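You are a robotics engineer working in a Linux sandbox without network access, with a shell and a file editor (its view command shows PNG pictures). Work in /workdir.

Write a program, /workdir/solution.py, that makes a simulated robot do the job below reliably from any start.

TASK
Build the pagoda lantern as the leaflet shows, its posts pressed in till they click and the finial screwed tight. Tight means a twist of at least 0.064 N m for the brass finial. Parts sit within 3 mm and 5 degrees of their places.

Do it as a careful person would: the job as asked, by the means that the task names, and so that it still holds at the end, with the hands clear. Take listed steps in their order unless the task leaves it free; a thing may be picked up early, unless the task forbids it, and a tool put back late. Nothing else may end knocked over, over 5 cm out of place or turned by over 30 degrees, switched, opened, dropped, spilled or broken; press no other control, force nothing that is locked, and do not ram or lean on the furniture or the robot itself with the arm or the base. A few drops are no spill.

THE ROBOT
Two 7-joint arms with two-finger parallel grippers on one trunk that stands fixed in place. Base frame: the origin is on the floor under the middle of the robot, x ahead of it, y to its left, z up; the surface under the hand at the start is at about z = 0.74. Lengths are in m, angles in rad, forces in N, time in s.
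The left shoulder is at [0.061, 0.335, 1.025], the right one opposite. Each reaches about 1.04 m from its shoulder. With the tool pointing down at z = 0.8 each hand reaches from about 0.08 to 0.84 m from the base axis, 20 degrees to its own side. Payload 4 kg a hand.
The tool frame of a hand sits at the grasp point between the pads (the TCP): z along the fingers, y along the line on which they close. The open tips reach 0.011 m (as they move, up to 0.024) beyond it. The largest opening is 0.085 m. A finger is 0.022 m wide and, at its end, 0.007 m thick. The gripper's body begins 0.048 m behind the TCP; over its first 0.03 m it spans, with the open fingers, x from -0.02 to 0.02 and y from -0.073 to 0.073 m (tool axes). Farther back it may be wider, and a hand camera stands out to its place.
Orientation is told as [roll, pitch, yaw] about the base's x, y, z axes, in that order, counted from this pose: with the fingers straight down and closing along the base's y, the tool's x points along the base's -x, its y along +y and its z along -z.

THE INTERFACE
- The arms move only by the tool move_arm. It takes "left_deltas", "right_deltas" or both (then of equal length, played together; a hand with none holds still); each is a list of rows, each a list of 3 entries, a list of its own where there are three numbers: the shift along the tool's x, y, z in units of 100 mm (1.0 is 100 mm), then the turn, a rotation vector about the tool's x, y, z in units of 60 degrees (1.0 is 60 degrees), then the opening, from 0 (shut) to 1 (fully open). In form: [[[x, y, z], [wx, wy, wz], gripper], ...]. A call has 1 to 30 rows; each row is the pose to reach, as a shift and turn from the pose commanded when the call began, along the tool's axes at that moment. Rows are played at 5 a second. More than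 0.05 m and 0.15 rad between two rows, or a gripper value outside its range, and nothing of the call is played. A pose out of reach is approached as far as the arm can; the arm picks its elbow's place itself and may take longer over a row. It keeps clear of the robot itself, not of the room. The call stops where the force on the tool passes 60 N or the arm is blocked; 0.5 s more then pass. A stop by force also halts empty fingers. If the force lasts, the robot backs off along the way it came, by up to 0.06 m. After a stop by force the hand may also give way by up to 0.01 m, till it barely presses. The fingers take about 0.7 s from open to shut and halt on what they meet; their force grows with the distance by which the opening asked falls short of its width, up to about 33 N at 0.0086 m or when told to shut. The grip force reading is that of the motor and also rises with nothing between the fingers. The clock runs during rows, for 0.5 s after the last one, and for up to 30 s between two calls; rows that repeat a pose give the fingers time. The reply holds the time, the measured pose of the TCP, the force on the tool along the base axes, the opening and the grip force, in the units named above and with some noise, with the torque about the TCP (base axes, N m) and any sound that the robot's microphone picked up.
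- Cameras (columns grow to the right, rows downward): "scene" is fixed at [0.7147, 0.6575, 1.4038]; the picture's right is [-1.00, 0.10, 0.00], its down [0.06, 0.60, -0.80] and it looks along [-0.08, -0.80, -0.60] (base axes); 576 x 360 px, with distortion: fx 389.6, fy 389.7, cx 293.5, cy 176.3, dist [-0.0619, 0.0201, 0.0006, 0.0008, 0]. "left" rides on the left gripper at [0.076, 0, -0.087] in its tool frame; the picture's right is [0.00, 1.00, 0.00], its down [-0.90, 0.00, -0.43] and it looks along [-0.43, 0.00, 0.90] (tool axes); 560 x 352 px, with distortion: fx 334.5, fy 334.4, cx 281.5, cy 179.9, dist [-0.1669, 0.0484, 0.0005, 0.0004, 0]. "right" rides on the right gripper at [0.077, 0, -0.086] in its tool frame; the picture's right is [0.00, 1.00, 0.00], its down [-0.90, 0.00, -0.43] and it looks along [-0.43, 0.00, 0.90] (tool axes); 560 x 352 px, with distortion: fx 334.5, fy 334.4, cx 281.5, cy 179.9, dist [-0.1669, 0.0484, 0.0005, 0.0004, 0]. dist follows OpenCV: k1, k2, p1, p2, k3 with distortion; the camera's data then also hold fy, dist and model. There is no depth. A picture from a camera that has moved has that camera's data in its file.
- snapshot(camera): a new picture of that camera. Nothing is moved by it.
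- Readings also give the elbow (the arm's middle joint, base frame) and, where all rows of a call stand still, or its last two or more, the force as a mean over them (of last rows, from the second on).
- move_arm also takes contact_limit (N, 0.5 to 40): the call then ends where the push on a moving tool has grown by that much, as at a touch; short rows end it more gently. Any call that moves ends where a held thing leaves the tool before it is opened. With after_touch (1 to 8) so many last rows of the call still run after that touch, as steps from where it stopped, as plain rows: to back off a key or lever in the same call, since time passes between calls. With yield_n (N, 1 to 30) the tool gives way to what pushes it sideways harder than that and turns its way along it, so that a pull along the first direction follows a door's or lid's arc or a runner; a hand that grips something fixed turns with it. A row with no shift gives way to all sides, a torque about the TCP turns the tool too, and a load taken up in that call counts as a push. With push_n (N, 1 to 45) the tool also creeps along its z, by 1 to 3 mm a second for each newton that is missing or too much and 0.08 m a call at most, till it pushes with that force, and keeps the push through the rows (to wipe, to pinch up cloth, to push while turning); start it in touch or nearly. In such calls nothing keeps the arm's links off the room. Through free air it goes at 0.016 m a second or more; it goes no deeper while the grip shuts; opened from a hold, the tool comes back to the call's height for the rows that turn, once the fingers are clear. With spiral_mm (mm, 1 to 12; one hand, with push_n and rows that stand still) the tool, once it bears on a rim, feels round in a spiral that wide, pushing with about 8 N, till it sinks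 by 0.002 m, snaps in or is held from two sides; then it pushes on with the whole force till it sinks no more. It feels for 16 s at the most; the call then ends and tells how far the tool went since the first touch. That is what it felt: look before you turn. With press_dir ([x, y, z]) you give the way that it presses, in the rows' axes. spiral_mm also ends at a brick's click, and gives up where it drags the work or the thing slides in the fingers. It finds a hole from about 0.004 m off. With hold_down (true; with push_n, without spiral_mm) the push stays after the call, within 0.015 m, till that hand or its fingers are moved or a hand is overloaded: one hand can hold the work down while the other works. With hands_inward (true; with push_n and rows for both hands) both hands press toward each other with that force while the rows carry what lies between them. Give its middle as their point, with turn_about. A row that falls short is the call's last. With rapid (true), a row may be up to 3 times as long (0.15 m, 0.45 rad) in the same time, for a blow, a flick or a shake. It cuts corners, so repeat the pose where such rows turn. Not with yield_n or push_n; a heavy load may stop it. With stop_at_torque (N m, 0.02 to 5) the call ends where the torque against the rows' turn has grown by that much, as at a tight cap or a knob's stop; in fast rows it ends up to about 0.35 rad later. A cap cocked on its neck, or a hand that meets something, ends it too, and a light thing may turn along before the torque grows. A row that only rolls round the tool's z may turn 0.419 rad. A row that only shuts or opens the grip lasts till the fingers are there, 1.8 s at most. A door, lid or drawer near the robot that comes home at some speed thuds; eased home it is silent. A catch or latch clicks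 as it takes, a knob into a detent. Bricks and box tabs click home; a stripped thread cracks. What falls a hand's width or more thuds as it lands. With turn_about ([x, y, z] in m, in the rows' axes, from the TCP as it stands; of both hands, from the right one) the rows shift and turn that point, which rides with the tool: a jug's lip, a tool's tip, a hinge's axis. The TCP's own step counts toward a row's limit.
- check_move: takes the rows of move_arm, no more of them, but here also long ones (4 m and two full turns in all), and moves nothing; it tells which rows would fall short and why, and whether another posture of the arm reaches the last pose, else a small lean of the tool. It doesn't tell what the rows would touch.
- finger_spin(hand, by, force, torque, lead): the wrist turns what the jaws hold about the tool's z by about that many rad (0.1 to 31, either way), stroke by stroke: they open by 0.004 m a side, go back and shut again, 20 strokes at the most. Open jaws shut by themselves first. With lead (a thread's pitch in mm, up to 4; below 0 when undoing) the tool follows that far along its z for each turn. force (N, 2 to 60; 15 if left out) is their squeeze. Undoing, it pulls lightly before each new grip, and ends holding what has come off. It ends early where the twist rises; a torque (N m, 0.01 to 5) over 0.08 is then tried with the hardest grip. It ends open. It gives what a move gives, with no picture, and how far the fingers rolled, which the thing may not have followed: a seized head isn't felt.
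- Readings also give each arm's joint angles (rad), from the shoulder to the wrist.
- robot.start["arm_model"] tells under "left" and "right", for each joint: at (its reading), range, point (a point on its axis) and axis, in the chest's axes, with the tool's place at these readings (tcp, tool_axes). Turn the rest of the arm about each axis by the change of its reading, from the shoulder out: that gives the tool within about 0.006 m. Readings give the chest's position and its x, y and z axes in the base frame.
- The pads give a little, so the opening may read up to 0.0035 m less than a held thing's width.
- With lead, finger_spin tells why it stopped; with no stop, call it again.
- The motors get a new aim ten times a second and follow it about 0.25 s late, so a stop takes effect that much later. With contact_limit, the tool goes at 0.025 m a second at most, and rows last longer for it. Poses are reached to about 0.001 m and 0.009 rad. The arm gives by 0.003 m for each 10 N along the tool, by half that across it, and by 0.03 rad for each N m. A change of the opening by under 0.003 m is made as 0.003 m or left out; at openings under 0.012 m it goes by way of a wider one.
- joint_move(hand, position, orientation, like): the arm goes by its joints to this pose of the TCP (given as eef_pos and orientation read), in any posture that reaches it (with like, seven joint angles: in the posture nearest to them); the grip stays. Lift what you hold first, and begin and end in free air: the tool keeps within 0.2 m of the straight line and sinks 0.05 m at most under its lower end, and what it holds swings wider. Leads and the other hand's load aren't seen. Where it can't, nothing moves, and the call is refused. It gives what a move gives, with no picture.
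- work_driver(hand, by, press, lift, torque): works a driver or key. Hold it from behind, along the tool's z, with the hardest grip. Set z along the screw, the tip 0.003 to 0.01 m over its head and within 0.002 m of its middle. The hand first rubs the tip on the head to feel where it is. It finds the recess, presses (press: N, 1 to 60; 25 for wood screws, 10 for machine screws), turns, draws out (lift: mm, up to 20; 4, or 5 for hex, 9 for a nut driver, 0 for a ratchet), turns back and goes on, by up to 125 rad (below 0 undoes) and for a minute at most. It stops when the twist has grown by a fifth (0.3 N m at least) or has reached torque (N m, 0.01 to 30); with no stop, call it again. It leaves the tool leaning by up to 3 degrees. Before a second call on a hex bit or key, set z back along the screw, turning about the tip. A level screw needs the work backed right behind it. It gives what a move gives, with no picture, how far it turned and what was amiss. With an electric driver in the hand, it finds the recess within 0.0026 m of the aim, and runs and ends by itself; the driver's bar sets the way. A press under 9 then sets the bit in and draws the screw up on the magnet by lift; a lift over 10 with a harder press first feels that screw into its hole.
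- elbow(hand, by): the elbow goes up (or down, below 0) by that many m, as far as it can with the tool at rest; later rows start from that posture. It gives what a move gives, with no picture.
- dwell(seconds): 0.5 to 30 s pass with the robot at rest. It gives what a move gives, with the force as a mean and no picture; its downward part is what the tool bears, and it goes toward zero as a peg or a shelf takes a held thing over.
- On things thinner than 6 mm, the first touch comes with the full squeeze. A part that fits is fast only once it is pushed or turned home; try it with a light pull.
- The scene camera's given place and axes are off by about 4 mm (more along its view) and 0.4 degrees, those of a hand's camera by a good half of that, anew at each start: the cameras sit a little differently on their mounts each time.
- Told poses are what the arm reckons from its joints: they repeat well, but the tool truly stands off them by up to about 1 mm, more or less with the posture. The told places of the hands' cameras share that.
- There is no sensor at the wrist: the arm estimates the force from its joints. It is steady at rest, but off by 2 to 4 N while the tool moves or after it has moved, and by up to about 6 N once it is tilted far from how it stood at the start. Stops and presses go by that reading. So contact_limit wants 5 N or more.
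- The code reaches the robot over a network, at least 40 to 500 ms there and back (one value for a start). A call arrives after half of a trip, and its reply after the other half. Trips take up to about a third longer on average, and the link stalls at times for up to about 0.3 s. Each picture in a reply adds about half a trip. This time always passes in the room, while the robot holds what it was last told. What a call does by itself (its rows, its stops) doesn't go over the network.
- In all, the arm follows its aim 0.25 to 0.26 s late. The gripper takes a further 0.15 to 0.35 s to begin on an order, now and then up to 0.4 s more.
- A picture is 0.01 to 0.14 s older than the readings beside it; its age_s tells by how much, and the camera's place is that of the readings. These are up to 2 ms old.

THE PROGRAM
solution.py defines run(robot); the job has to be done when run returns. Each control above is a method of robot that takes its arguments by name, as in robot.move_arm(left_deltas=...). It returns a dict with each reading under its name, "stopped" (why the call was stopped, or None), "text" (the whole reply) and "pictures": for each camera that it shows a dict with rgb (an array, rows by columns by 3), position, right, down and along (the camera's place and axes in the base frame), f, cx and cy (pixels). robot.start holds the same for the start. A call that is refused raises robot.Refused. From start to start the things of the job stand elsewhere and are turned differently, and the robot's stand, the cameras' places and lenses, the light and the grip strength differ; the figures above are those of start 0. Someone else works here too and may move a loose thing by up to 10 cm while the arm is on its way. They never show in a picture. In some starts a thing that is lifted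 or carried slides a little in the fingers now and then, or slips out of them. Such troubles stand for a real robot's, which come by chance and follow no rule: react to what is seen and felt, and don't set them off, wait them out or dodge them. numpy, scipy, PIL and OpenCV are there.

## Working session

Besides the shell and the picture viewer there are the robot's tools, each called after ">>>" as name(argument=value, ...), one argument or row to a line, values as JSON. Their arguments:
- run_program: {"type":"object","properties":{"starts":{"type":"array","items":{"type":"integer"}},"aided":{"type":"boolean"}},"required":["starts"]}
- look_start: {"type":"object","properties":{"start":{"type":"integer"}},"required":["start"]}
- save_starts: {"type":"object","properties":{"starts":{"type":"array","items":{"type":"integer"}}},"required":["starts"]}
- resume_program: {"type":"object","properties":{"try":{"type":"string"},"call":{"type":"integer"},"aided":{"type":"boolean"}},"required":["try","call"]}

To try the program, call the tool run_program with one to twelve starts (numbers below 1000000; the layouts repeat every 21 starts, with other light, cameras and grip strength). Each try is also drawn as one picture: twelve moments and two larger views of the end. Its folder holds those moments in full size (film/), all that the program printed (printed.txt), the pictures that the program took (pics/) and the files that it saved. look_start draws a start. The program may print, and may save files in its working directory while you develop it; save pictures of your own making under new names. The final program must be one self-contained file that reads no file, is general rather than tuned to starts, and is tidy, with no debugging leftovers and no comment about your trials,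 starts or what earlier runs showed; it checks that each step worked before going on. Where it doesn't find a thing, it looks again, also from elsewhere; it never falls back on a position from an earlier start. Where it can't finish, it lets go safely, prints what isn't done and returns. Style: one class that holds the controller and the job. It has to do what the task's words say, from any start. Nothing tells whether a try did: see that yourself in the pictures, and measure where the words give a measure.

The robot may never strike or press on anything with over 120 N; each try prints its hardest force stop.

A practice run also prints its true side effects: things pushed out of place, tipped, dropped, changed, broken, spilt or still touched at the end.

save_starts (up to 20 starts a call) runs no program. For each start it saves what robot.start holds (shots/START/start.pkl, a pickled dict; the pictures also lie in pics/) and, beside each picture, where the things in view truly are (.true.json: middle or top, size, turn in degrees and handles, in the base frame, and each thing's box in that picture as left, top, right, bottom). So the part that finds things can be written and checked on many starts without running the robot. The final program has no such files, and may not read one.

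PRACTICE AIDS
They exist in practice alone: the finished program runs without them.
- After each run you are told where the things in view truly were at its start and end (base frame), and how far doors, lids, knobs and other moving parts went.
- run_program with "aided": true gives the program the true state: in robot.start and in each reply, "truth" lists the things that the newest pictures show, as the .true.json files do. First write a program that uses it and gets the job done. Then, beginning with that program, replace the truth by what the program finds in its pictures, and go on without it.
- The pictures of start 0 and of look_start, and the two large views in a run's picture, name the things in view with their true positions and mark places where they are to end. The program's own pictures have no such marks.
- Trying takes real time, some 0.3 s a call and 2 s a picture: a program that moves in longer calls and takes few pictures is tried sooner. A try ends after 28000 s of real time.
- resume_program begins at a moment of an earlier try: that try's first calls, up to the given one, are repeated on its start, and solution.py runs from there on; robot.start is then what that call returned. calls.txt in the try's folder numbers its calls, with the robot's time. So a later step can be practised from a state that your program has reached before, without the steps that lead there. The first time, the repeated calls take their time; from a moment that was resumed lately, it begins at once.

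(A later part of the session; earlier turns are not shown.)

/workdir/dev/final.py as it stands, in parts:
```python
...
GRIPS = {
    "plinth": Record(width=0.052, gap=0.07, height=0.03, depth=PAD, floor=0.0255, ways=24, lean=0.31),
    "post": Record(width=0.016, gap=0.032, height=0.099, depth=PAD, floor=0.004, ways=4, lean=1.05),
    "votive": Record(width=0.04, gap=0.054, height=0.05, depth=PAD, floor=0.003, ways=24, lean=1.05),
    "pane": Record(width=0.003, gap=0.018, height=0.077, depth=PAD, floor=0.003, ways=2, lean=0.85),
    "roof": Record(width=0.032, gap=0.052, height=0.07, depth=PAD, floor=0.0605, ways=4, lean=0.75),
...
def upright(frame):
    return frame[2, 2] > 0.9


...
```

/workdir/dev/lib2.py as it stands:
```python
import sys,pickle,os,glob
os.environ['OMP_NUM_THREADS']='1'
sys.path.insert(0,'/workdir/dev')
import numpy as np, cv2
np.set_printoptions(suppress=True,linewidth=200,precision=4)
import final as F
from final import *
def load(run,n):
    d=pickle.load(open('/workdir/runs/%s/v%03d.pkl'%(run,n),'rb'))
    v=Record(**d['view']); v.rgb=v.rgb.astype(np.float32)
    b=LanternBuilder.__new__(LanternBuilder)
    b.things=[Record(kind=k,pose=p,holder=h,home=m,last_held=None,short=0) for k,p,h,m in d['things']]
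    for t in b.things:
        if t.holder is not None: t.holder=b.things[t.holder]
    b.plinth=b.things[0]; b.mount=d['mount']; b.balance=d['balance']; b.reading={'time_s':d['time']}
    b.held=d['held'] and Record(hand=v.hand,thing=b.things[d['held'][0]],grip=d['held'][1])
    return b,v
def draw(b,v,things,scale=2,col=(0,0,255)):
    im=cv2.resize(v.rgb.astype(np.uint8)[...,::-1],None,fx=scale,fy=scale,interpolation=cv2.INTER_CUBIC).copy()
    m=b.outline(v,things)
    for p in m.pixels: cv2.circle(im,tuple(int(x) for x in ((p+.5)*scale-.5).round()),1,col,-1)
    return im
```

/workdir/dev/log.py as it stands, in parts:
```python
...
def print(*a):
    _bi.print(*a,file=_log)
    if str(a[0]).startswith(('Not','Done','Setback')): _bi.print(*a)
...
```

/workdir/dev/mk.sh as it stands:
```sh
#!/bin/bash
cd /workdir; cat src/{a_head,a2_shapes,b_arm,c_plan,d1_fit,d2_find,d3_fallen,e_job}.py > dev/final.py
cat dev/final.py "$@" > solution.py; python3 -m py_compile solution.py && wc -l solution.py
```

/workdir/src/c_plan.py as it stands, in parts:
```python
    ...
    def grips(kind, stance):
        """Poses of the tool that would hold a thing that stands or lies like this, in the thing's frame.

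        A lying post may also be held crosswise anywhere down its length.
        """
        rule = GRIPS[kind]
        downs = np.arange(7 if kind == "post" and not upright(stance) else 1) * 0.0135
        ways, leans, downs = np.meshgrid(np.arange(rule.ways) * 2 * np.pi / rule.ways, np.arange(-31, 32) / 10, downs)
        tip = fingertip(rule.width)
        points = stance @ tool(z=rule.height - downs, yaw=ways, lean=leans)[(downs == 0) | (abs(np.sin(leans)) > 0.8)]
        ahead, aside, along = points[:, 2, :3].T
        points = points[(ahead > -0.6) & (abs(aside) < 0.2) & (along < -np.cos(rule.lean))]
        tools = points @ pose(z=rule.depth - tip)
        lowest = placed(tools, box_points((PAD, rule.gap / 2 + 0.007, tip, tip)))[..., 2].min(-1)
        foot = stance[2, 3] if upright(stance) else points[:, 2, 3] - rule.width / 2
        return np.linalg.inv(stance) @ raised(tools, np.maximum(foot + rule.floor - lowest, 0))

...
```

View /workdir/view/regrip.png

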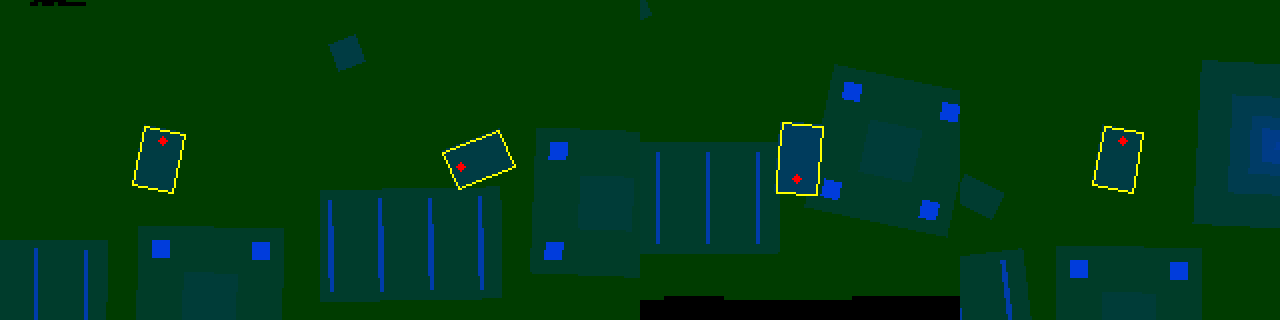

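```bash
cd /workdir; python3 - <<'EOF'
p='src/c_plan.py'; s=open(p).read()
a='''        downs = np.arange(7 if kind == "post" and not upright(stance) else 1) * 0.0135
'''
b='''        downs = [0.0] if upright(stance) else np.arange(0.0, rule.height - 0.009, 0.0135)
'''
assert a in s; s=s.replace(a,b)
s=s.replace("A lying post may also be held crosswise anywhere down its length.","A lying thing may also be held crosswise farther down its length.")
open(p,'w').write(s)
EOF
dev/mk.sh dev/log.py; cd dev; python3 -c "
from lib2 import *
for k in GRIPS: print(k,np.arange(0.0,GRIPS[k].height-0.009,0.0135))"; python3 t_votive.py; python3 t_regrip.py | cut -c1-90
```

```text
1467 solution.py
plinth [0.     0.0135]
post [0.     0.0135 0.027  0.0405 0.054  0.0675 0.081 ]
votive [0.     0.0135 0.027  0.0405]
pane [0.     0.0135 0.027  0.0405 0.054  0.0675]
roof [0.     0.0135 0.027  0.0405 0.054 ]
finial [0.]
45 79 grips 112 reach 49 takeable 0 stopovers 266 lying 42 plan None 0.3s
48 60 grips 112 reach 100 takeable 0 stopovers 287 lying 63 plan None 0.4s
52 54 grips 103 reach 72 takeable 0 stopovers 277 lying 53 plan None 0.3s
53 58 grips 112 reach 46 takeable 0 stopovers 281 lying 57 plan None 0.4s
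43 38 grips 184 takeable 58 direct None stopovers 62 plan (np.float64(11.3), array([0.022,
43 54 grips 190 takeable 97 direct None stopovers 65 plan (np.float64(11.2), array([ 0.021
44 41 grips 184 takeable 0 direct None stopovers 14 plan None 0.2s
46 42 grips 190 takeable 30 direct None stopovers 23 plan (np.float64(12.2), array([0.021,
47 41 grips 178 takeable 17 direct None stopovers 24 plan (np.float64(11.7), array([0.024,
47 62 grips 190 takeable 73 direct None stopovers 24 plan (np.float64(10.2), array([0.021,
48 38 grips 184 takeable 14 direct None stopovers 59 plan (np.float64(11.8), array([0.022,
49 32 grips 190 takeable 4 direct None stopovers 57 plan (np.float64(13.1), array([ 0.023,
```

```bash
cd /workdir; python3 - <<'EOF'
p='src/c_plan.py'; s=open(p).read()
a='''        downs = [0.0] if upright(stance) else np.arange(0.0, rule.height - 0.009, 0.0135)
'''
b='''        downs = np.arange(0.0, 0.09, 0.0135) if kind == "post" and not upright(stance) else [0.0]
'''
assert a in s; s=s.replace(a,b)
s=s.replace("A lying thing may also be held crosswise farther down its length.","A lying post may also be held crosswise anywhere down its length.")
open(p,'w').write(s)
EOF
dev/mk.sh dev/log.py; mkdir -p dev/src_026; cp src/*.py dev/src_026/
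```

```text
1467 solution.py
```

>>> run_program(
  starts=[54,55,56,57,58,59,60,61,63,64,65,66],
  aided=true,
)

```text
start 54: the program ran to its end; ended at 790 s after 381 calls; force stops 0; side effects: none; picture: runs/026_start54/film.png
truly, at the start (base frame, m): lantern plinth middle [0.651, 0.014, 0.756], turned -175.0 degrees; fretwork pane middle [0.646, 0.305, 0.793], turned -7.0 degrees; fretwork pane middle [0.639, 0.256, 0.793], turned -7.0 degrees; fretwork pane middle [0.633, 0.206, 0.793], turned -7.0 degrees; fretwork pane middle [0.627, 0.156, 0.793], turned -7.0 degrees; pink votive middle [0.785, 0.02, 0.77], turned -6.0 degrees; pagoda roof middle [0.836, -0.179, 0.784], turned -88.0 degrees; grooved post middle [0.611, -0.136, 0.808], turned -69.0 degrees; grooved post middle [0.633, -0.192, 0.808], turned -69.0 degrees; grooved post middle [0.689, -0.17, 0.808], turned -69.0 degrees; grooved post middle [0.667, -0.114, 0.808], turned -69.0 degrees; brass finial middle [0.693, -0.285, 0.754], turned -83.0 degrees; post block middle [0.65, -0.153, 0.751], turned -69.0 degrees; pane block middle [0.636, 0.231, 0.753], turned -97.0 degrees; drip pan middle [0.66, -0.388, 0.765], turned -90.0 degrees; drip pan middle [0.66, -0.475, 0.765], turned -90.0 degrees
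truly, at the end (base frame, m): lantern plinth middle [0.651, 0.013, 0.756], turned -175.0 degrees; fretwork pane middle [0.639, 0.196, 0.768], turned -7.0 degrees; fretwork pane middle [0.602, 0.008, 0.811], turned -85.0 degrees; fretwork pane middle [0.656, -0.037, 0.811], turned 5.0 degrees; fretwork pane middle [0.701, 0.017, 0.811], turned -85.0 degrees; pink votive middle [0.652, 0.013, 0.794], turned -23.0 degrees; pagoda roof middle [0.836, -0.179, 0.784], turned -88.0 degrees; grooved post middle [0.697, 0.067, 0.811], turned 5.0 degrees; grooved post middle [0.705, -0.033, 0.811], turned -84.0 degrees; grooved post middle [0.605, -0.041, 0.811], turned -85.0 degrees; grooved post middle [0.597, 0.058, 0.811], turned -85.0 degrees; brass finial middle [0.693, -0.285, 0.754], turned -83.0 degrees; drip pan middle [0.66, -0.475, 0.765], turned -90.0 degrees; drip pan middle [0.66, -0.388, 0.765], turned -90.0 degrees; drip pan middle [0.66, -0.562, 0.765], turned -90.0 degrees; drip pan middle [0.738, -0.431, 0.765], turned -90.0 degrees
Setback: the post slipped out of the fingers
Setback: the pane slipped out of the fingers
Setback: the pane is not to be seen
Setback: the pane is not to be seen
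Setback: the pane is not to be seen
Setback: the pane is not to be seen
Setback: the pane is not to be seen
Setback: the pane is not to be seen
Not done: roof, finial, pane

start 55: the program ran to its end; ended at 991 s after 406 calls; force stops 0; side effects: none; picture: runs/026_start55/film.png
truly, at the start (base frame, m): lantern plinth middle [0.595, -0.106, 0.756], turned -92.0 degrees; fretwork pane middle [0.6, 0.169, 0.793], turned -4.0 degrees; fretwork pane middle [0.597, 0.119, 0.793], turned -4.0 degrees; fretwork pane middle [0.593, 0.07, 0.793], turned -4.0 degrees; fretwork pane middle [0.59, 0.02, 0.793], turned -4.0 degrees; pink votive middle [0.814, 0.135, 0.77], turned -135.0 degrees; pagoda roof middle [0.773, -0.263, 0.784], turned -90.0 degrees; grooved post middle [0.564, -0.321, 0.808], turned -85.0 degrees; grooved post middle [0.569, -0.381, 0.808], turned -85.0 degrees; grooved post middle [0.629, -0.376, 0.808], turned -85.0 degrees; grooved post middle [0.623, -0.316, 0.808], turned -85.0 degrees; brass finial middle [0.713, -0.042, 0.754], turned -106.0 degrees; pane block middle [0.595, 0.095, 0.753], turned -94.0 degrees; post block middle [0.596, -0.348, 0.751], turned -85.0 degrees; drip pan middle [0.61, -0.488, 0.765], turned -90.0 degrees; drip pan middle [0.61, -0.575, 0.765], turned -90.0 degrees
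truly, at the end (base frame, m): lantern plinth middle [0.594, -0.1, 0.756], turned -97.0 degrees; fretwork pane middle [0.6, -0.051, 0.811], turned -7.0 degrees; fretwork pane middle [0.588, -0.149, 0.811], turned -7.0 degrees; pink votive middle [0.595, -0.099, 0.794], turned -117.0 degrees; pagoda roof middle [0.594, -0.099, 0.904], turned -97.0 degrees; grooved post middle [0.649, -0.056, 0.811], turned -96.0 degrees; grooved post middle [0.638, -0.155, 0.811], turned -97.0 degrees; grooved post middle [0.55, -0.044, 0.811], turned -97.0 degrees; grooved post middle [0.538, -0.143, 0.811], turned -97.0 degrees; brass finial middle [0.594, -0.099, 0.959], turned 59.0 degrees; drip pan middle [0.61, -0.488, 0.765], turned -90.0 degrees; post block middle [0.596, -0.348, 0.751], turned -84.0 degrees; drip pan middle [0.61, -0.575, 0.765], turned -90.0 degrees; drip pan middle [0.688, -0.531, 0.765], turned -90.0 degrees; drip pan middle [0.61, -0.662, 0.765], turned -90.0 degrees; drip pan middle [0.688, -0.619, 0.765], turned -90.0 degrees
Setback: the votive slipped out of the fingers
Done: the lantern is built.

start 56: the program ran to its end; ended at 782 s after 385 calls; force stops 0; side effects: none; picture: runs/026_start56/film.png
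truly, at the start (base frame, m): lantern plinth middle [0.722, 0.076, 0.756], turned 174.0 degrees; fretwork pane middle [0.624, 0.348, 0.793], turned -6.0 degrees; fretwork pane middle [0.619, 0.299, 0.793], turned -6.0 degrees; fretwork pane middle [0.615, 0.249, 0.793], turned -6.0 degrees; fretwork pane middle [0.61, 0.199, 0.793], turned -6.0 degrees; pink votive middle [0.848, 0.182, 0.77], turned 171.0 degrees; pagoda roof middle [0.747, -0.119, 0.784], turned -91.0 degrees; grooved post middle [0.552, -0.136, 0.808], turned -97.0 degrees; grooved post middle [0.545, -0.196, 0.808], turned -97.0 degrees; grooved post middle [0.604, -0.203, 0.808], turned -97.0 degrees; grooved post middle [0.611, -0.143, 0.808], turned -97.0 degrees; brass finial middle [0.551, 0.093, 0.754], turned 121.0 degrees; post block middle [0.578, -0.169, 0.751], turned -97.0 degrees; drip pan middle [0.61, -0.338, 0.765], turned -90.0 degrees; pane block middle [0.617, 0.274, 0.753], turned -96.0 degrees; drip pan middle [0.61, -0.425, 0.765], turned -90.0 degrees
truly, at the end (base frame, m): lantern plinth middle [0.714, 0.081, 0.756], turned -171.0 degrees; fretwork pane middle [0.624, 0.349, 0.793], turned -5.0 degrees; fretwork pane middle [0.665, 0.073, 0.811], turned -81.0 degrees; fretwork pane middle [0.705, 0.13, 0.811], turned 9.0 degrees; fretwork pane middle [0.723, 0.032, 0.811], turned 9.0 degrees; pink votive middle [0.715, 0.081, 0.794], turned 148.0 degrees; pagoda roof middle [0.747, -0.119, 0.784], turned -91.0 degrees; grooved post middle [0.755, 0.138, 0.811], turned -80.0 degrees; grooved post middle [0.657, 0.122, 0.811], turned -79.0 degrees; grooved post middle [0.673, 0.023, 0.811], turned -81.0 degrees; grooved post middle [0.772, 0.04, 0.811], turned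 -80.0 degrees; brass finial middle [0.551, 0.093, 0.754], turned 121.0 degrees; drip pan middle [0.61, -0.425, 0.765], turned -90.0 degrees; drip pan middle [0.61, -0.512, 0.765], turned -90.0 degrees; drip pan middle [0.61, -0.338, 0.765], turned -90.0 degrees; drip pan middle [0.688, -0.469, 0.765], turned -90.0 degrees
Setback: the finial is not to be seen
Setback: the finial is not to be seen
Setback: the hands can't bring the pane to its place
Setback: the hands can't bring the pane to its place
Setback: the hands can't bring the pane to its place
Setback: the hands can't bring the pane to its place
Setback: the hands can't bring the pane to its place
Setback: the hands can't bring the pane to its place
Setback: the hands can't bring the pane to its place
Not done: roof, finial, pane

start 57: the program ran to its end; ended at 856 s after 374 calls; force stops 0; side effects: none; picture: runs/026_start57/film.png
truly, at the start (base frame, m): lantern plinth middle [0.677, 0.11, 0.756], turned -84.0 degrees; fretwork pane middle [0.591, 0.402, 0.793], turned 1.0 degrees; fretwork pane middle [0.592, 0.352, 0.793], turned 1.0 degrees; fretwork pane middle [0.593, 0.302, 0.793], turned 1.0 degrees; fretwork pane middle [0.594, 0.252, 0.793], turned 1.0 degrees; pink votive middle [0.711, 0.334, 0.77], turned -91.0 degrees; pagoda roof middle [0.762, -0.107, 0.784], turned -84.0 degrees; grooved post middle [0.567, -0.076, 0.808], turned -93.0 degrees; grooved post middle [0.564, -0.136, 0.808], turned -93.0 degrees; grooved post middle [0.624, -0.139, 0.808], turned -93.0 degrees; grooved post middle [0.627, -0.079, 0.808], turned -93.0 degrees; brass finial middle [0.815, 0.092, 0.754], turned -52.0 degrees; pane block middle [0.593, 0.327, 0.753], turned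 -89.0 degrees; post block middle [0.596, -0.108, 0.751], turned -93.0 degrees; drip pan middle [0.61, -0.288, 0.765], turned -90.0 degrees; drip pan middle [0.61, -0.375, 0.765], turned -90.0 degrees
truly, at the end (base frame, m): lantern plinth middle [0.677, 0.108, 0.756], turned -85.0 degrees; fretwork pane middle [0.672, 0.158, 0.811], turned 5.0 degrees; fretwork pane middle [0.627, 0.103, 0.811], turned -85.0 degrees; fretwork pane middle [0.682, 0.058, 0.811], turned 5.0 degrees; fretwork pane middle [0.727, 0.112, 0.811], turned -85.0 degrees; pink votive middle [0.677, 0.108, 0.794], turned -87.0 degrees; pagoda roof middle [0.677, 0.108, 0.904], turned -85.0 degrees; grooved post middle [0.623, 0.153, 0.811], turned -86.0 degrees; grooved post middle [0.631, 0.054, 0.811], turned -85.0 degrees; brass finial middle [0.677, 0.108, 0.959], turned 62.0 degrees; drip pan middle [0.61, -0.462, 0.765], turned -90.0 degrees; drip pan middle [0.61, -0.375, 0.765], turned -90.0 degrees; pane block middle [0.592, 0.327, 0.753], turned -89.0 degrees; drip pan middle [0.688, -0.419, 0.765], turned -90.0 degrees; drip pan middle [0.61, -0.288, 0.765], turned -90.0 degrees; drip pan middle [0.688, -0.331, 0.765], turned -90.0 degrees
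Done: the lantern is built.

start 58: the program ran to its end; ended at 904 s after 394 calls; force stops 0; side effects: none; picture: runs/026_start58/film.png
truly, at the start (base frame, m): lantern plinth middle [0.64, -0.07, 0.756], turned -92.0 degrees; fretwork pane middle [0.58, 0.214, 0.793], turned -3.0 degrees; fretwork pane middle [0.578, 0.165, 0.793], turned -3.0 degrees; fretwork pane middle [0.575, 0.115, 0.793], turned -3.0 degrees; fretwork pane middle [0.573, 0.065, 0.793], turned -3.0 degrees; pink votive middle [0.772, -0.013, 0.77], turned 60.0 degrees; pagoda roof middle [0.783, -0.279, 0.784], turned -64.0 degrees; grooved post middle [0.557, -0.319, 0.808], turned -84.0 degrees; grooved post middle [0.563, -0.378, 0.808], turned -84.0 degrees; grooved post middle [0.623, -0.373, 0.808], turned -84.0 degrees; grooved post middle [0.617, -0.313, 0.808], turned -84.0 degrees; brass finial middle [0.762, -0.096, 0.754], turned -106.0 degrees; post block middle [0.59, -0.346, 0.751], turned -84.0 degrees; drip pan middle [0.61, -0.488, 0.765], turned -90.0 degrees; pane block middle [0.577, 0.14, 0.753], turned -93.0 degrees; drip pan middle [0.61, -0.575, 0.765], turned -90.0 degrees
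truly, at the end (base frame, m): lantern plinth middle [0.64, -0.07, 0.756], turned -92.0 degrees; fretwork pane middle [0.59, -0.069, 0.811], turned -92.0 degrees; fretwork pane middle [0.642, -0.021, 0.811], turned -2.0 degrees; fretwork pane middle [0.639, -0.121, 0.811], turned -2.0 degrees; pagoda roof middle [0.64, -0.07, 0.904], turned -91.0 degrees; grooved post middle [0.692, -0.022, 0.811], turned -92.0 degrees; grooved post middle [0.592, -0.019, 0.811], turned -92.0 degrees; grooved post middle [0.589, -0.119, 0.811], turned -92.0 degrees; brass finial middle [0.64, -0.07, 0.959], turned -132.0 degrees; drip pan middle [0.61, -0.488, 0.765], turned -90.0 degrees; post block middle [0.589, -0.346, 0.751], turned -85.0 degrees; drip pan middle [0.61, -0.575, 0.765], turned -90.0 degrees; drip pan middle [0.688, -0.531, 0.765], turned -90.0 degrees; drip pan middle [0.61, -0.662, 0.765], turned -90.0 degrees; drip pan middle [0.688, -0.619, 0.765], turned -90.0 degrees; peg board middle [0.7, -0.575, 0.753], turned -90.0 degrees
Done: the lantern is built.

start 59: the program ran to its end; ended at 838 s after 382 calls; force stops 0; side effects: none; picture: runs/026_start59/film.png
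truly, at the start (base frame, m): lantern plinth middle [0.644, -0.011, 0.756], turned -90.0 degrees; fretwork pane middle [0.588, 0.27, 0.793], turned -3.0 degrees; fretwork pane middle [0.585, 0.22, 0.793], turned -3.0 degrees; fretwork pane middle [0.582, 0.17, 0.793], turned -3.0 degrees; fretwork pane middle [0.579, 0.12, 0.793], turned -3.0 degrees; pink votive middle [0.695, 0.154, 0.77], turned -117.0 degrees; pagoda roof middle [0.772, -0.205, 0.784], turned -85.0 degrees; grooved post middle [0.582, -0.147, 0.808], turned -104.0 degrees; grooved post middle [0.567, -0.206, 0.808], turned -104.0 degrees; grooved post middle [0.626, -0.22, 0.808], turned -104.0 degrees; grooved post middle [0.64, -0.162, 0.808], turned -104.0 degrees; brass finial middle [0.791, -0.057, 0.754], turned -110.0 degrees; drip pan middle [0.61, -0.438, 0.765], turned -90.0 degrees; post block middle [0.604, -0.184, 0.751], turned -104.0 degrees; drip pan middle [0.61, -0.525, 0.765], turned -90.0 degrees; drip pan middle [0.688, -0.481, 0.765], turned -90.0 degrees
truly, at the end (base frame, m): lantern plinth middle [0.644, -0.012, 0.756], turned -90.0 degrees; fretwork pane middle [0.595, -0.013, 0.811], turned -90.0 degrees; fretwork pane middle [0.644, 0.038, 0.811], turned 0.0 degrees; fretwork pane middle [0.645, -0.061, 0.811], turned 1.0 degrees; fretwork pane middle [0.694, -0.011, 0.811], turned 91.0 degrees; pink votive middle [0.645, -0.012, 0.794], turned -81.0 degrees; pagoda roof middle [0.644, -0.012, 0.904], turned -90.0 degrees; grooved post middle [0.594, 0.038, 0.811], turned -90.0 degrees; grooved post middle [0.694, 0.039, 0.811], turned -90.0 degrees; grooved post middle [0.595, -0.062, 0.811], turned -90.0 degrees; grooved post middle [0.695, -0.061, 0.811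], turned -90.0 degrees; brass finial middle [0.644, -0.012, 0.959], turned 178.0 degrees; drip pan middle [0.61, -0.438, 0.765], turned -90.0 degrees; drip pan middle [0.61, -0.525, 0.765], turned -90.0 degrees; drip pan middle [0.688, -0.481, 0.765], turned -90.0 degrees; drip pan middle [0.61, -0.612, 0.765], turned -90.0 degrees
Done: the lantern is built.

start 60: the program ran to its end; ended at 1053 s after 472 calls; force stops 0; side effects: none; picture: runs/026_start60/film.png
truly, at the start (base frame, m): lantern plinth middle [0.602, -0.083, 0.756], turned -84.0 degrees; fretwork pane middle [0.637, 0.21, 0.793], turned 11.0 degrees; fretwork pane middle [0.647, 0.161, 0.793], turned 11.0 degrees; fretwork pane middle [0.656, 0.112, 0.793], turned 11.0 degrees; fretwork pane middle [0.666, 0.063, 0.793], turned 11.0 degrees; pink votive middle [0.832, 0.057, 0.77], turned 80.0 degrees; pagoda roof middle [0.788, -0.302, 0.784], turned -96.0 degrees; grooved post middle [0.579, -0.271, 0.808], turned -102.0 degrees; grooved post middle [0.566, -0.33, 0.808], turned -102.0 degrees; grooved post middle [0.624, -0.343, 0.808], turned -102.0 degrees; grooved post middle [0.637, -0.284, 0.808], turned -102.0 degrees; brass finial middle [0.773, -0.137, 0.754], turned 119.0 degrees; pane block middle [0.652, 0.137, 0.753], turned -79.0 degrees; drip pan middle [0.61, -0.488, 0.765], turned -90.0 degrees; post block middle [0.602, -0.307, 0.751], turned -102.0 degrees; drip pan middle [0.61, -0.575, 0.765], turned -90.0 degrees
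truly, at the end (base frame, m): lantern plinth middle [0.602, -0.084, 0.756], turned -84.0 degrees; fretwork pane middle [0.598, -0.034, 0.811], turned 6.0 degrees; fretwork pane middle [0.608, -0.134, 0.811], turned 6.0 degrees; pink votive middle [0.602, -0.084, 0.794], turned 137.0 degrees; pagoda roof middle [0.602, -0.083, 0.904], turned -84.0 degrees; grooved post middle [0.657, -0.128, 0.811], turned -84.0 degrees; grooved post middle [0.558, -0.139, 0.811], turned -85.0 degrees; grooved post middle [0.547, -0.039, 0.811], turned -84.0 degrees; grooved post middle [0.647, -0.029, 0.811], turned -84.0 degrees; brass finial middle [0.602, -0.083, 0.959], turned 84.0 degrees; drip pan middle [0.61, -0.488, 0.765], turned -90.0 degrees; drip pan middle [0.61, -0.575, 0.765], turned -90.0 degrees; post block middle [0.601, -0.307, 0.751], turned -102.0 degrees; drip pan middle [0.688, -0.531, 0.765], turned -90.0 degrees; drip pan middle [0.61, -0.662, 0.765], turned -90.0 degrees; drip pan middle [0.688, -0.619, 0.765], turned -90.0 degrees
Setback: the finial is no longer where it was
Setback: the finial slipped out of the fingers
Setback: the finial is no longer where it was
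Done: the lantern is built.

start 61: the program ran to its end; ended at 1054 s after 446 calls; force stops 0; side effects: none; picture: runs/026_start61/film.png
truly, at the start (base frame, m): lantern plinth middle [0.729, 0.126, 0.756], turned -100.0 degrees; fretwork pane middle [0.689, 0.408, 0.793], turned -2.0 degrees; fretwork pane middle [0.687, 0.358, 0.793], turned -2.0 degrees; fretwork pane middle [0.686, 0.308, 0.793], turned -2.0 degrees; fretwork pane middle [0.684, 0.258, 0.793], turned -2.0 degrees; pink votive middle [0.874, 0.074, 0.77], turned 51.0 degrees; pagoda roof middle [0.825, -0.086, 0.784], turned -94.0 degrees; grooved post middle [0.628, -0.05, 0.808], turned -97.0 degrees; grooved post middle [0.621, -0.109, 0.808], turned -97.0 degrees; grooved post middle [0.681, -0.116, 0.808], turned -97.0 degrees; grooved post middle [0.688, -0.057, 0.808], turned -97.0 degrees; brass finial middle [0.582, -0.265, 0.754], turned -109.0 degrees; post block middle [0.655, -0.083, 0.751], turned -97.0 degrees; pane block middle [0.686, 0.333, 0.753], turned -92.0 degrees; drip pan middle [0.66, -0.288, 0.765], turned -90.0 degrees
truly, at the end (base frame, m): lantern plinth middle [0.702, 0.12, 0.756], turned -81.0 degrees; fretwork pane middle [0.695, 0.17, 0.811], turned 9.0 degrees; pink votive middle [0.703, 0.12, 0.794], turned 49.0 degrees; pagoda roof middle [0.702, 0.12, 0.904], turned -81.0 degrees; grooved post middle [0.645, 0.162, 0.811], turned -82.0 degrees; grooved post middle [0.744, 0.178, 0.811], turned -82.0 degrees; brass finial middle [0.702, 0.12, 0.959], turned -117.0 degrees; drip pan middle [0.66, -0.462, 0.765], turned -90.0 degrees; drip pan middle [0.66, -0.375, 0.765], turned -90.0 degrees; drip pan middle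 [0.66, -0.288, 0.765], turned -90.0 degrees; pane block middle [0.686, 0.334, 0.753], turned -92.0 degrees; drip pan middle [0.738, -0.419, 0.765], turned -90.0 degrees; drip pan middle [0.738, -0.331, 0.765], turned -90.0 degrees; peg board middle [0.75, -0.375, 0.753], turned -90.0 degrees; plain brass cup middle [0.835, -0.435, 0.771], turned -90.0 degrees; blue-banded cup middle [0.835, -0.495, 0.771], turned -90.0 degrees
Done: the lantern is built.

start 63: the program ran to its end; ended at 923 s after 376 calls; force stops 0; side effects: none; picture: runs/026_start63/film.png
truly, at the start (base frame, m): lantern plinth middle [0.663, -0.011, 0.756], turned -179.0 degrees; fretwork pane middle [0.623, 0.248, 0.793], turned 0.0 degrees; fretwork pane middle [0.623, 0.198, 0.793], turned 0.0 degrees; fretwork pane middle [0.624, 0.148, 0.793], turned 0.0 degrees; fretwork pane middle [0.624, 0.098, 0.793], turned 0.0 degrees; pink votive middle [0.832, 0.041, 0.77], turned 165.0 degrees; pagoda roof middle [0.82, -0.215, 0.784], turned -90.0 degrees; grooved post middle [0.627, -0.272, 0.808], turned -82.0 degrees; grooved post middle [0.636, -0.331, 0.808], turned -82.0 degrees; grooved post middle [0.695, -0.323, 0.808], turned -82.0 degrees; grooved post middle [0.686, -0.263, 0.808], turned -82.0 degrees; brass finial middle [0.641, -0.173, 0.754], turned 152.0 degrees; pane block middle [0.623, 0.173, 0.753], turned -90.0 degrees; post block middle [0.661, -0.297, 0.751], turned -82.0 degrees; drip pan middle [0.66, -0.438, 0.765], turned -90.0 degrees; drip pan middle [0.66, -0.525, 0.765], turned -90.0 degrees
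truly, at the end (base frame, m): lantern plinth middle [0.664, -0.012, 0.756], turned -179.0 degrees; fretwork pane middle [0.663, 0.038, 0.811], turned 1.0 degrees; pagoda roof middle [0.664, -0.012, 0.904], turned -88.0 degrees; grooved post middle [0.713, 0.039, 0.811], turned -89.0 degrees; grooved post middle [0.613, 0.037, 0.811], turned -89.0 degrees; brass finial middle [0.664, -0.012, 0.959], turned 125.0 degrees; drip pan middle [0.66, -0.438, 0.765], turned -90.0 degrees; drip pan middle [0.66, -0.525, 0.765], turned -90.0 degrees; drip pan middle [0.66, -0.612, 0.765], turned -90.0 degrees; drip pan middle [0.738, -0.481, 0.765], turned -90.0 degrees; post block middle [0.66, -0.298, 0.751], turned -82.0 degrees; drip pan middle [0.738, -0.569, 0.765], turned -90.0 degrees; peg board middle [0.75, -0.525, 0.753], turned -90.0 degrees; pane block middle [0.623, 0.173, 0.753], turned -90.0 degrees; plain brass cup middle [0.835, -0.465, 0.771], turned -90.0 degrees; plain brass cup middle [0.835, -0.405, 0.771], turned -90.0 degrees
Done: the lantern is built.

start 64: the program ran to its end; ended at 818 s after 387 calls; force stops 0; side effects: none; picture: runs/026_start64/film.png
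truly, at the start (base frame, m): lantern plinth middle [0.616, 0.011, 0.756], turned -88.0 degrees; fretwork pane middle [0.569, 0.318, 0.793], turned 2.0 degrees; fretwork pane middle [0.571, 0.268, 0.793], turned 2.0 degrees; fretwork pane middle [0.573, 0.218, 0.793], turned 2.0 degrees; fretwork pane middle [0.575, 0.168, 0.793], turned 2.0 degrees; pink votive middle [0.756, 0.002, 0.77], turned 48.0 degrees; pagoda roof middle [0.788, -0.195, 0.784], turned -101.0 degrees; grooved post middle [0.562, -0.141, 0.808], turned -65.0 degrees; grooved post middle [0.587, -0.195, 0.808], turned -65.0 degrees; grooved post middle [0.642, -0.169, 0.808], turned -65.0 degrees; grooved post middle [0.616, -0.115, 0.808], turned -65.0 degrees; brass finial middle [0.68, 0.157, 0.754], turned 174.0 degrees; pane block middle [0.572, 0.243, 0.753], turned -88.0 degrees; post block middle [0.602, -0.155, 0.751], turned -65.0 degrees; drip pan middle [0.61, -0.388, 0.765], turned -90.0 degrees; drip pan middle [0.61, -0.475, 0.765], turned -90.0 degrees
truly, at the end (base frame, m): lantern plinth middle [0.616, 0.011, 0.756], turned -88.0 degrees; fretwork pane middle [0.615, 0.061, 0.811], turned 2.0 degrees; pagoda roof middle [0.617, 0.011, 0.904], turned -88.0 degrees; grooved post middle [0.665, 0.062, 0.811], turned 2.0 degrees; brass finial middle [0.617, 0.011, 0.959], turned 74.0 degrees; drip pan middle [0.61, -0.475, 0.765], turned -90.0 degrees; drip pan middle [0.61, -0.388, 0.765], turned -90.0 degrees; drip pan middle [0.61, -0.562, 0.765], turned -90.0 degrees; drip pan middle [0.688, -0.431, 0.765], turned -90.0 degrees; drip pan middle [0.688, -0.519, 0.765], turned -90.0 degrees; peg board middle [0.7, -0.475, 0.753], turned -90.0 degrees; pane block middle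 [0.572, 0.244, 0.753], turned -88.0 degrees; plain brass cup middle [0.785, -0.475, 0.771], turned -90.0 degrees; plain brass cup middle [0.785, -0.415, 0.771], turned -90.0 degrees; plain brass cup middle [0.785, -0.535, 0.771], turned -90.0 degrees; plain brass cup middle [0.785, -0.355, 0.771], turned -90.0 degrees
Done: the lantern is built.

start 65: the program ran to its end; ended at 995 s after 422 calls; force stops 0; side effects: none; picture: runs/026_start65/film.png
truly, at the start (base frame, m): lantern plinth middle [0.655, -0.021, 0.756], turned -84.0 degrees; fretwork pane middle [0.625, 0.258, 0.793], turned 6.0 degrees; fretwork pane middle [0.63, 0.208, 0.793], turned 6.0 degrees; fretwork pane middle [0.636, 0.159, 0.793], turned 6.0 degrees; fretwork pane middle [0.641, 0.109, 0.793], turned 6.0 degrees; pink votive middle [0.743, 0.214, 0.77], turned 68.0 degrees; pagoda roof middle [0.817, -0.225, 0.784], turned -78.0 degrees; grooved post middle [0.618, -0.154, 0.808], turned -105.0 degrees; grooved post middle [0.602, -0.212, 0.808], turned -105.0 degrees; grooved post middle [0.66, -0.228, 0.808], turned -105.0 degrees; grooved post middle [0.676, -0.17, 0.808], turned -105.0 degrees; brass finial middle [0.817, 0.001, 0.754], turned -147.0 degrees; pane block middle [0.633, 0.184, 0.753], turned -84.0 degrees; post block middle [0.639, -0.191, 0.751], turned -105.0 degrees; drip pan middle [0.66, -0.438, 0.765], turned -90.0 degrees; drip pan middle [0.66, -0.525, 0.765], turned -90.0 degrees
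truly, at the end (base frame, m): lantern plinth middle [0.658, -0.02, 0.756], turned -86.0 degrees; fretwork pane middle [0.655, 0.03, 0.811], turned 4.0 degrees; fretwork pane middle [0.662, -0.07, 0.811], turned 4.0 degrees; fretwork pane middle [0.708, -0.017, 0.811], turned -86.0 degrees; pink votive middle [0.659, -0.02, 0.794], turned 71.0 degrees; pagoda roof middle [0.658, -0.02, 0.904], turned -86.0 degrees; grooved post middle [0.705, 0.033, 0.811], turned -86.0 degrees; grooved post middle [0.711, -0.067, 0.811], turned -86.0 degrees; grooved post middle [0.605, 0.027, 0.811], turned -86.0 degrees; grooved post middle [0.611, -0.073, 0.811], turned -86.0 degrees; brass finial middle [0.658, -0.02, 0.959], turned 177.0 degrees; drip pan middle [0.66, -0.438, 0.765], turned -90.0 degrees; drip pan middle [0.66, -0.525, 0.765], turned -90.0 degrees; drip pan middle [0.66, -0.612, 0.765], turned -90.0 degrees; peg board middle [0.75, -0.525, 0.753], turned -90.0 degrees; post block middle [0.638, -0.192, 0.751], turned -105.0 degrees
Setback: the post slipped out of the fingers
Setback: the plinth is no longer where it was
Done: the lantern is built.

start 66: the program ran to its end; ended at 954 s after 395 calls; force stops 0; side effects: none; picture: runs/026_start66/film.png
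truly, at the start (base frame, m): lantern plinth middle [0.613, 0.019, 0.756], turned -92.0 degrees; fretwork pane middle [0.619, 0.293, 0.793], turned -1.0 degrees; fretwork pane middle [0.619, 0.243, 0.793], turned -1.0 degrees; fretwork pane middle [0.618, 0.193, 0.793], turned -1.0 degrees; fretwork pane middle [0.618, 0.143, 0.793], turned -1.0 degrees; pink votive middle [0.751, 0.138, 0.77], turned 112.0 degrees; pagoda roof middle [0.784, -0.181, 0.784], turned -96.0 degrees; grooved post middle [0.554, -0.209, 0.808], turned -72.0 degrees; grooved post middle [0.573, -0.266, 0.808], turned -72.0 degrees; grooved post middle [0.63, -0.247, 0.808], turned -72.0 degrees; grooved post middle [0.611, -0.19, 0.808], turned -72.0 degrees; brass finial middle [0.739, -0.04, 0.754], turned 71.0 degrees; post block middle [0.592, -0.228, 0.751], turned -72.0 degrees; pane block middle [0.618, 0.218, 0.753], turned -91.0 degrees; drip pan middle [0.61, -0.388, 0.765], turned -90.0 degrees; drip pan middle [0.61, -0.475, 0.765], turned -90.0 degrees
truly, at the end (base frame, m): lantern plinth middle [0.613, 0.019, 0.756], turned -92.0 degrees; fretwork pane middle [0.563, 0.021, 0.811], turned -92.0 degrees; fretwork pane middle [0.615, 0.069, 0.811], turned -2.0 degrees; fretwork pane middle [0.663, 0.017, 0.811], turned -92.0 degrees; pink votive middle [0.614, 0.018, 0.794], turned 108.0 degrees; pagoda roof middle [0.613, 0.019, 0.904], turned -92.0 degrees; grooved post middle [0.665, 0.067, 0.811], turned -3.0 degrees; grooved post middle [0.561, -0.029, 0.811], turned -92.0 degrees; grooved post middle [0.565, 0.071, 0.811], turned -91.0 degrees; brass finial middle [0.613, 0.019, 0.959], turned -128.0 degrees; drip pan middle [0.61, -0.475, 0.765], turned -90.0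 degrees; drip pan middle [0.61, -0.388, 0.765], turned -90.0 degrees; drip pan middle [0.61, -0.562, 0.765], turned -90.0 degrees; drip pan middle [0.688, -0.431, 0.765], turned -90.0 degrees; drip pan middle [0.688, -0.519, 0.765], turned -90.0 degrees; peg board middle [0.7, -0.475, 0.753], turned -90.0 degrees
Setback: the fingers missed the roof
Done: the lantern is built.
```

```bash
cd /workdir; echo ==56; grep -v "fit v.*block\|fit v.*roof\|fit v.*votive" runs/026_start56/log.txt | cut -c1-170 | sed -n 1,32p; grep -E "take pane|lower pane" runs/026_start56/log.txt | cut -c1-150; ls runs/026_start56/state*; echo ==54; grep -B4 "slipped" runs/026_start54/log.txt | cut -c1-170; echo ==60;  grep -B4 "Setback" runs/026_start60/log.txt | cut -c1-170; echo ==65;  grep -B4 "Setback" runs/026_start65/log.txt | cut -c1-170;  echo ==66;  grep -B4 -A9 "Setback" runs/026_start66/log.txt | cut -c1-170
```

```text
==56
  58.5   fit v12 plinth q 0.91 d [-2.8 -1.1  0. ] err [-0.8 -1.1  0.5] tilt 0
  80.7   fit v16 plinth q 0.95 d [1.1 1.7 0. ] err [0.4 0.6 0.5] tilt 0
  80.7 calibrate left [-2.5  0.1  0. ] [-3.  12.2 -5.5] right [-1.3  3.   1.2] [4.1 2.2 2.7]
  80.7   fit v8 plinth q 0.88 d [-0.4 -0.6  0. ] err [-0.   0.   0.5] tilt 0
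  80.7   fit v8 finial q 0.33 d [1.2 0.7 0. ] err [  26.8 -742.3   -0.7] tilt 85
  80.7   fit v8 finial q 0.31 d [-3.7  0.5 -0. ] err [-4.8  6.1 -0.7] tilt 85
  80.7   fit v8 finial q 0.42 d [  3.2 -11.1  -0. ] err [  28.2 -748.1    6. ] tilt 85
  80.7   fit v8 finial q 0.48 d [ 2.6  7.  -0. ] err [ 2.   0.  -0.7] tilt 85
  80.7   fit v8 finial q 0.32 d [-1.8 -3.4  0. ] err [  24.8 -750.4   -0.7] tilt 85
  80.7   fit v8 finial q 0.45 d [ 4.2 -0.8  0. ] err [1.2 2.2 6. ] tilt 85
  80.7   fit v8 finial q 0.31 d [-4.1  4.6 -0. ] err [ 235.9 -398.2   -0.7] tilt 85
  80.7   fit v8 finial q 0.30 d [ 5.9 -4.3  0. ] err [ 238.9 -401.3    6. ] tilt 85
  80.7   fit v8 finial q 0.37 d [ 3.1 -7.1  0. ] err [ 236.1 -584.1    6. ] tilt 85
  80.7   fit v8 finial q 0.44 d [ 7.  -2.2 -0. ] err [ 238.1 -523.4   -0.7] tilt 85
  80.7   fit v8 finial q 0.35 d [ 0.7 -6.7 -0. ] err [ 238.4 -463.6   -0.7] tilt 85
  80.7   fit v8 finial q 0.41 d [ 4.8 -4.7 -0. ] err [ 237.6 -584.3   -0.7] tilt 85
  80.7   fit v8 finial q 0.34 d [ 3.4 -5.5  0. ] err [ 236.4 -522.5    6. ] tilt 85
  80.7   fit v8 finial q 0.38 d [ 1.  -1.9  0. ] err [ 242.  -654.9    6. ] tilt 85
  80.7 map_table cpu 28
Setback: the finial is not to be seen
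 131.5   fit v24 plinth q 0.83 d [-0.2  0.1  0. ] err [-0.2  0.1  0.5] tilt 0
 131.5   fit v24 finial q 0.39 d [4.8 0.3 0. ] err [  27.2 -742.8   -0.7] tilt 85
 131.5   fit v24 finial q 0.38 d [ 6.6 -2.5  0. ] err [  30.8 -749.5   -0.7] tilt 85
 131.5   fit v24 finial q 0.33 d [ 1.7  3.5 -0. ] err [-3.4  6.8 -0.7] tilt 85
 131.5   fit v24 finial q 0.45 d [  3.4 -12.    0. ] err [  28.4 -749.     6. ] tilt 85
 131.5   fit v24 finial q 0.57 d [-5.1  6.8 -0. ] err [ 1.1  0.5 -0.7] tilt 85
 131.5   fit v24 finial q 0.37 d [ 3.9 -0.3  0. ] err [0.9 2.7 6. ] tilt 85
 131.5   fit v24 finial q 0.43 d [ 5.6 -6.9 -0. ] err [ 238.3 -402.9   -0.7] tilt 85
 131.5   fit v24 finial q 0.31 d [ 5.5 -3.  -0. ] err [ 238.5 -400.     6. ] tilt 85
 131.5   fit v24 finial q 0.33 d [ 3.4 -6.6  0. ] err [ 236.4 -583.6    6. ] tilt 85
 131.5   fit v24 finial q 0.40 d [ 2.7 -5.8 -0. ] err [ 237.3 -464.    -0.7] tilt 85
 131.5   fit v24 finial q 0.47 d [ 2.9 -5.6  0. ] err [ 237.4 -524.    -0.7] tilt 85
 468.2 take pane left True cost 1.7 [0.607, 0.201, 0.836, -0.095, 0.3, -0.0] op 0.0031 cpu 66
 493.5 lower pane short -0.7 [0.72, 0.03, 0.853, 0.149, 0.325, 0.009]
 507.0 take pane left True cost 1.3 [0.618, 0.3, 0.836, -0.092, 0.1, -0.0] op 0.0031 cpu 68
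 519.9 lower pane short -0.2 [0.665, 0.074, 0.854, -1.418, 0.098, 0.004]
 532.4 take pane left True cost 1.1 [0.614, 0.251, 0.836, -0.093, 0.1, -0.0] op 0.0031 cpu 70
 545.7 lower pane short -0.5 [0.704, 0.13, 0.854, 0.154, 0.103, 0.0]
runs/026_start56/state016.pk
runs/026_start56/state032.pk
runs/026_start56/state079.pk
runs/026_start56/state087.pk
runs/026_start56/state095.pk
runs/026_start56/state103.pk
runs/026_start56/state111.pk
runs/026_start56/state119.pk
==54
 226.3   fit v23 post q 0.99 d [-0.1  0.   0. ] err [-0.8 -1.   0.5] tilt 0
 232.2   fit v24 post q 0.98 d [ 0.3 -0.3 -0. ] err [-0.6 -1.3 -0.1] tilt 0
 232.2 take post right True cost 0.1 [0.686, -0.172, 0.862, 0.368, 0.2, -0.0] op 0.0158 cpu 31
 234.4 call move_arm ['stopped in row 5 (right hand): the held thing left the tool; the commanded pose is now the measured one']
Setback: the post slipped out of the fingers
--
 548.0 lower pane short 46.6 [0.647, 0.069, 0.9, 0.086, 0.199, 0.007]
 550.5   fit v62 plinth q 0.74 d [ 0.2 -0.1  0. ] err [ 1.1 -0.2  0.5] tilt 0
 557.8 descend short 53.2 off [0.3 3.8]
 559.2 call move_arm ['heard: thud']
Setback: the pane slipped out of the fingers
==60
  79.5   fit v8 finial q 0.79 d [-7.5  2.  -0. ] err [ 1.1 -0.6 -0.7] tilt 85
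  79.5 map_table cpu 23
  79.5 bring_plinth_into_reach [ 0.603 -0.083  0.74 ] 0.10 cpu 24
 107.2   fit v17 finial q 0.00 d [-0.  0.  0.] err [-48.9  66.4  -0.7] tilt 82
Setback: the finial is no longer where it was
--
 563.3   fit v65 finial q 0.62 d [ 6.9  1.8 -0. ] err [ 0.6 -0.2 -0.7] tilt 90
 568.7   fit v66 finial q 0.33 d [-1.   0.4 -0. ] err [ 0.7  0.1 -0. ] tilt 90
 568.7 take finial right True cost 9.1 [0.736, -0.352, 0.769, 1.586, -0.57, -0.0] op 0.0260 cpu 53
 572.0 call move_arm ['stopped in row 13 (right hand): the held thing left the tool; the commanded pose is now the measured one']
Setback: the finial slipped out of the fingers
--
 662.1 descend short 2.5 off [-0.2  0.3]
 662.1 lower finial short 2.5 [0.706, -0.384, 0.769, 1.561, 0.321, 0.007]
 665.3 put_aside finial -> True [ 0.706 -0.398  0.751] up 0.10
 669.0   fit v81 finial q 0.03 d [-5.8 -1.1 -0. ] err [-12.8  -2.3  -0.7] tilt 85
Setback: the finial is no longer where it was
==65
 138.6   fit v19 post q 0.99 d [-0.   0.1  0. ] err [ 1.  -0.6  0.5] tilt 0
 144.7   fit v20 post q 0.95 d [-0.3 -0.5 -0. ] err [ 0.8 -1.  -0.3] tilt 0
 144.7 take post right True cost 0.3 [0.673, -0.17, 0.862, -0.262, 0.3, -0.0] op 0.0160 cpu 29
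 146.8 call move_arm ['stopped in row 5 (right hand): the held thing left the tool; the commanded pose is now the measured one']
Setback: the post slipped out of the fingers
--
 648.9 call move_arm ['the right tool went since the first touch: [0.0072, 0.0094, -0.0102]', 'stopped in row 3 (right hand): it sank and bears again, or is held from two
 648.9 push 8 F [-2.1, -1.7, -1.0]
 648.9 lower finial short 0.8 [0.658, -0.021, 0.974, 0.343, 0.201, 0.002]
 653.9   fit v72 plinth q 0.31 d [2.4 6.  0. ] err [-2.6 -5.1  0.5] tilt 0
Setback: the plinth is no longer where it was
==66
 459.7   fit v50 plinth q 0.79 d [-0.2 -0.1  0. ] err [ 0.8 -0.1  0.5] tilt 0
 459.7   fit v50 pane q 0.99 d [-0.1  0.1 -0. ] err [ 0.5  0.  -0. ] tilt 0
 476.0   fit v51 plinth q 0.74 d [-0.2 -0.3  0. ] err [ 0.6 -0.4  0.5] tilt 0
 483.4   fit v52 roof q 0.94 d [ 0.1 -0.1 -0. ] err [ 1.1 -0.3  0.5] tilt 0
Setback: the fingers missed the roof
 529.5   fit v60 plinth q 0.86 d [0.3 0.2 0. ] err [ 0.9 -0.2  0.5] tilt 0
 529.5   fit v60 roof q 0.91 d [-3.9  2.6  0. ] err [ 1.1 -0.4  0.5] tilt 0
 529.5 find roof True
 529.5   fit v60 post block q 0.93 d [ 0.3 -0.2  0. ] err [ 0.6 -0.4  0. ] tilt 0
 529.5   fit v60 pane block q 0.98 d [-0.   0.1  0. ] err [ 1.3 -0.1 -0. ] tilt 0
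 529.5   fit v60 finial q 0.94 d [-1.8  4.  -0. ] err [ 0.8 -0.8 -0.7] tilt 82
 529.5 map_table cpu 52
 548.9   fit v61 plinth q 0.75 d [-0.4 -0.5  0. ] err [ 0.5 -0.7  0.5] tilt 0
 556.1   fit v62 roof q 0.97 d [-0.3  0.3  0. ] err [ 0.7 -0.1  0.5] tilt 0
```

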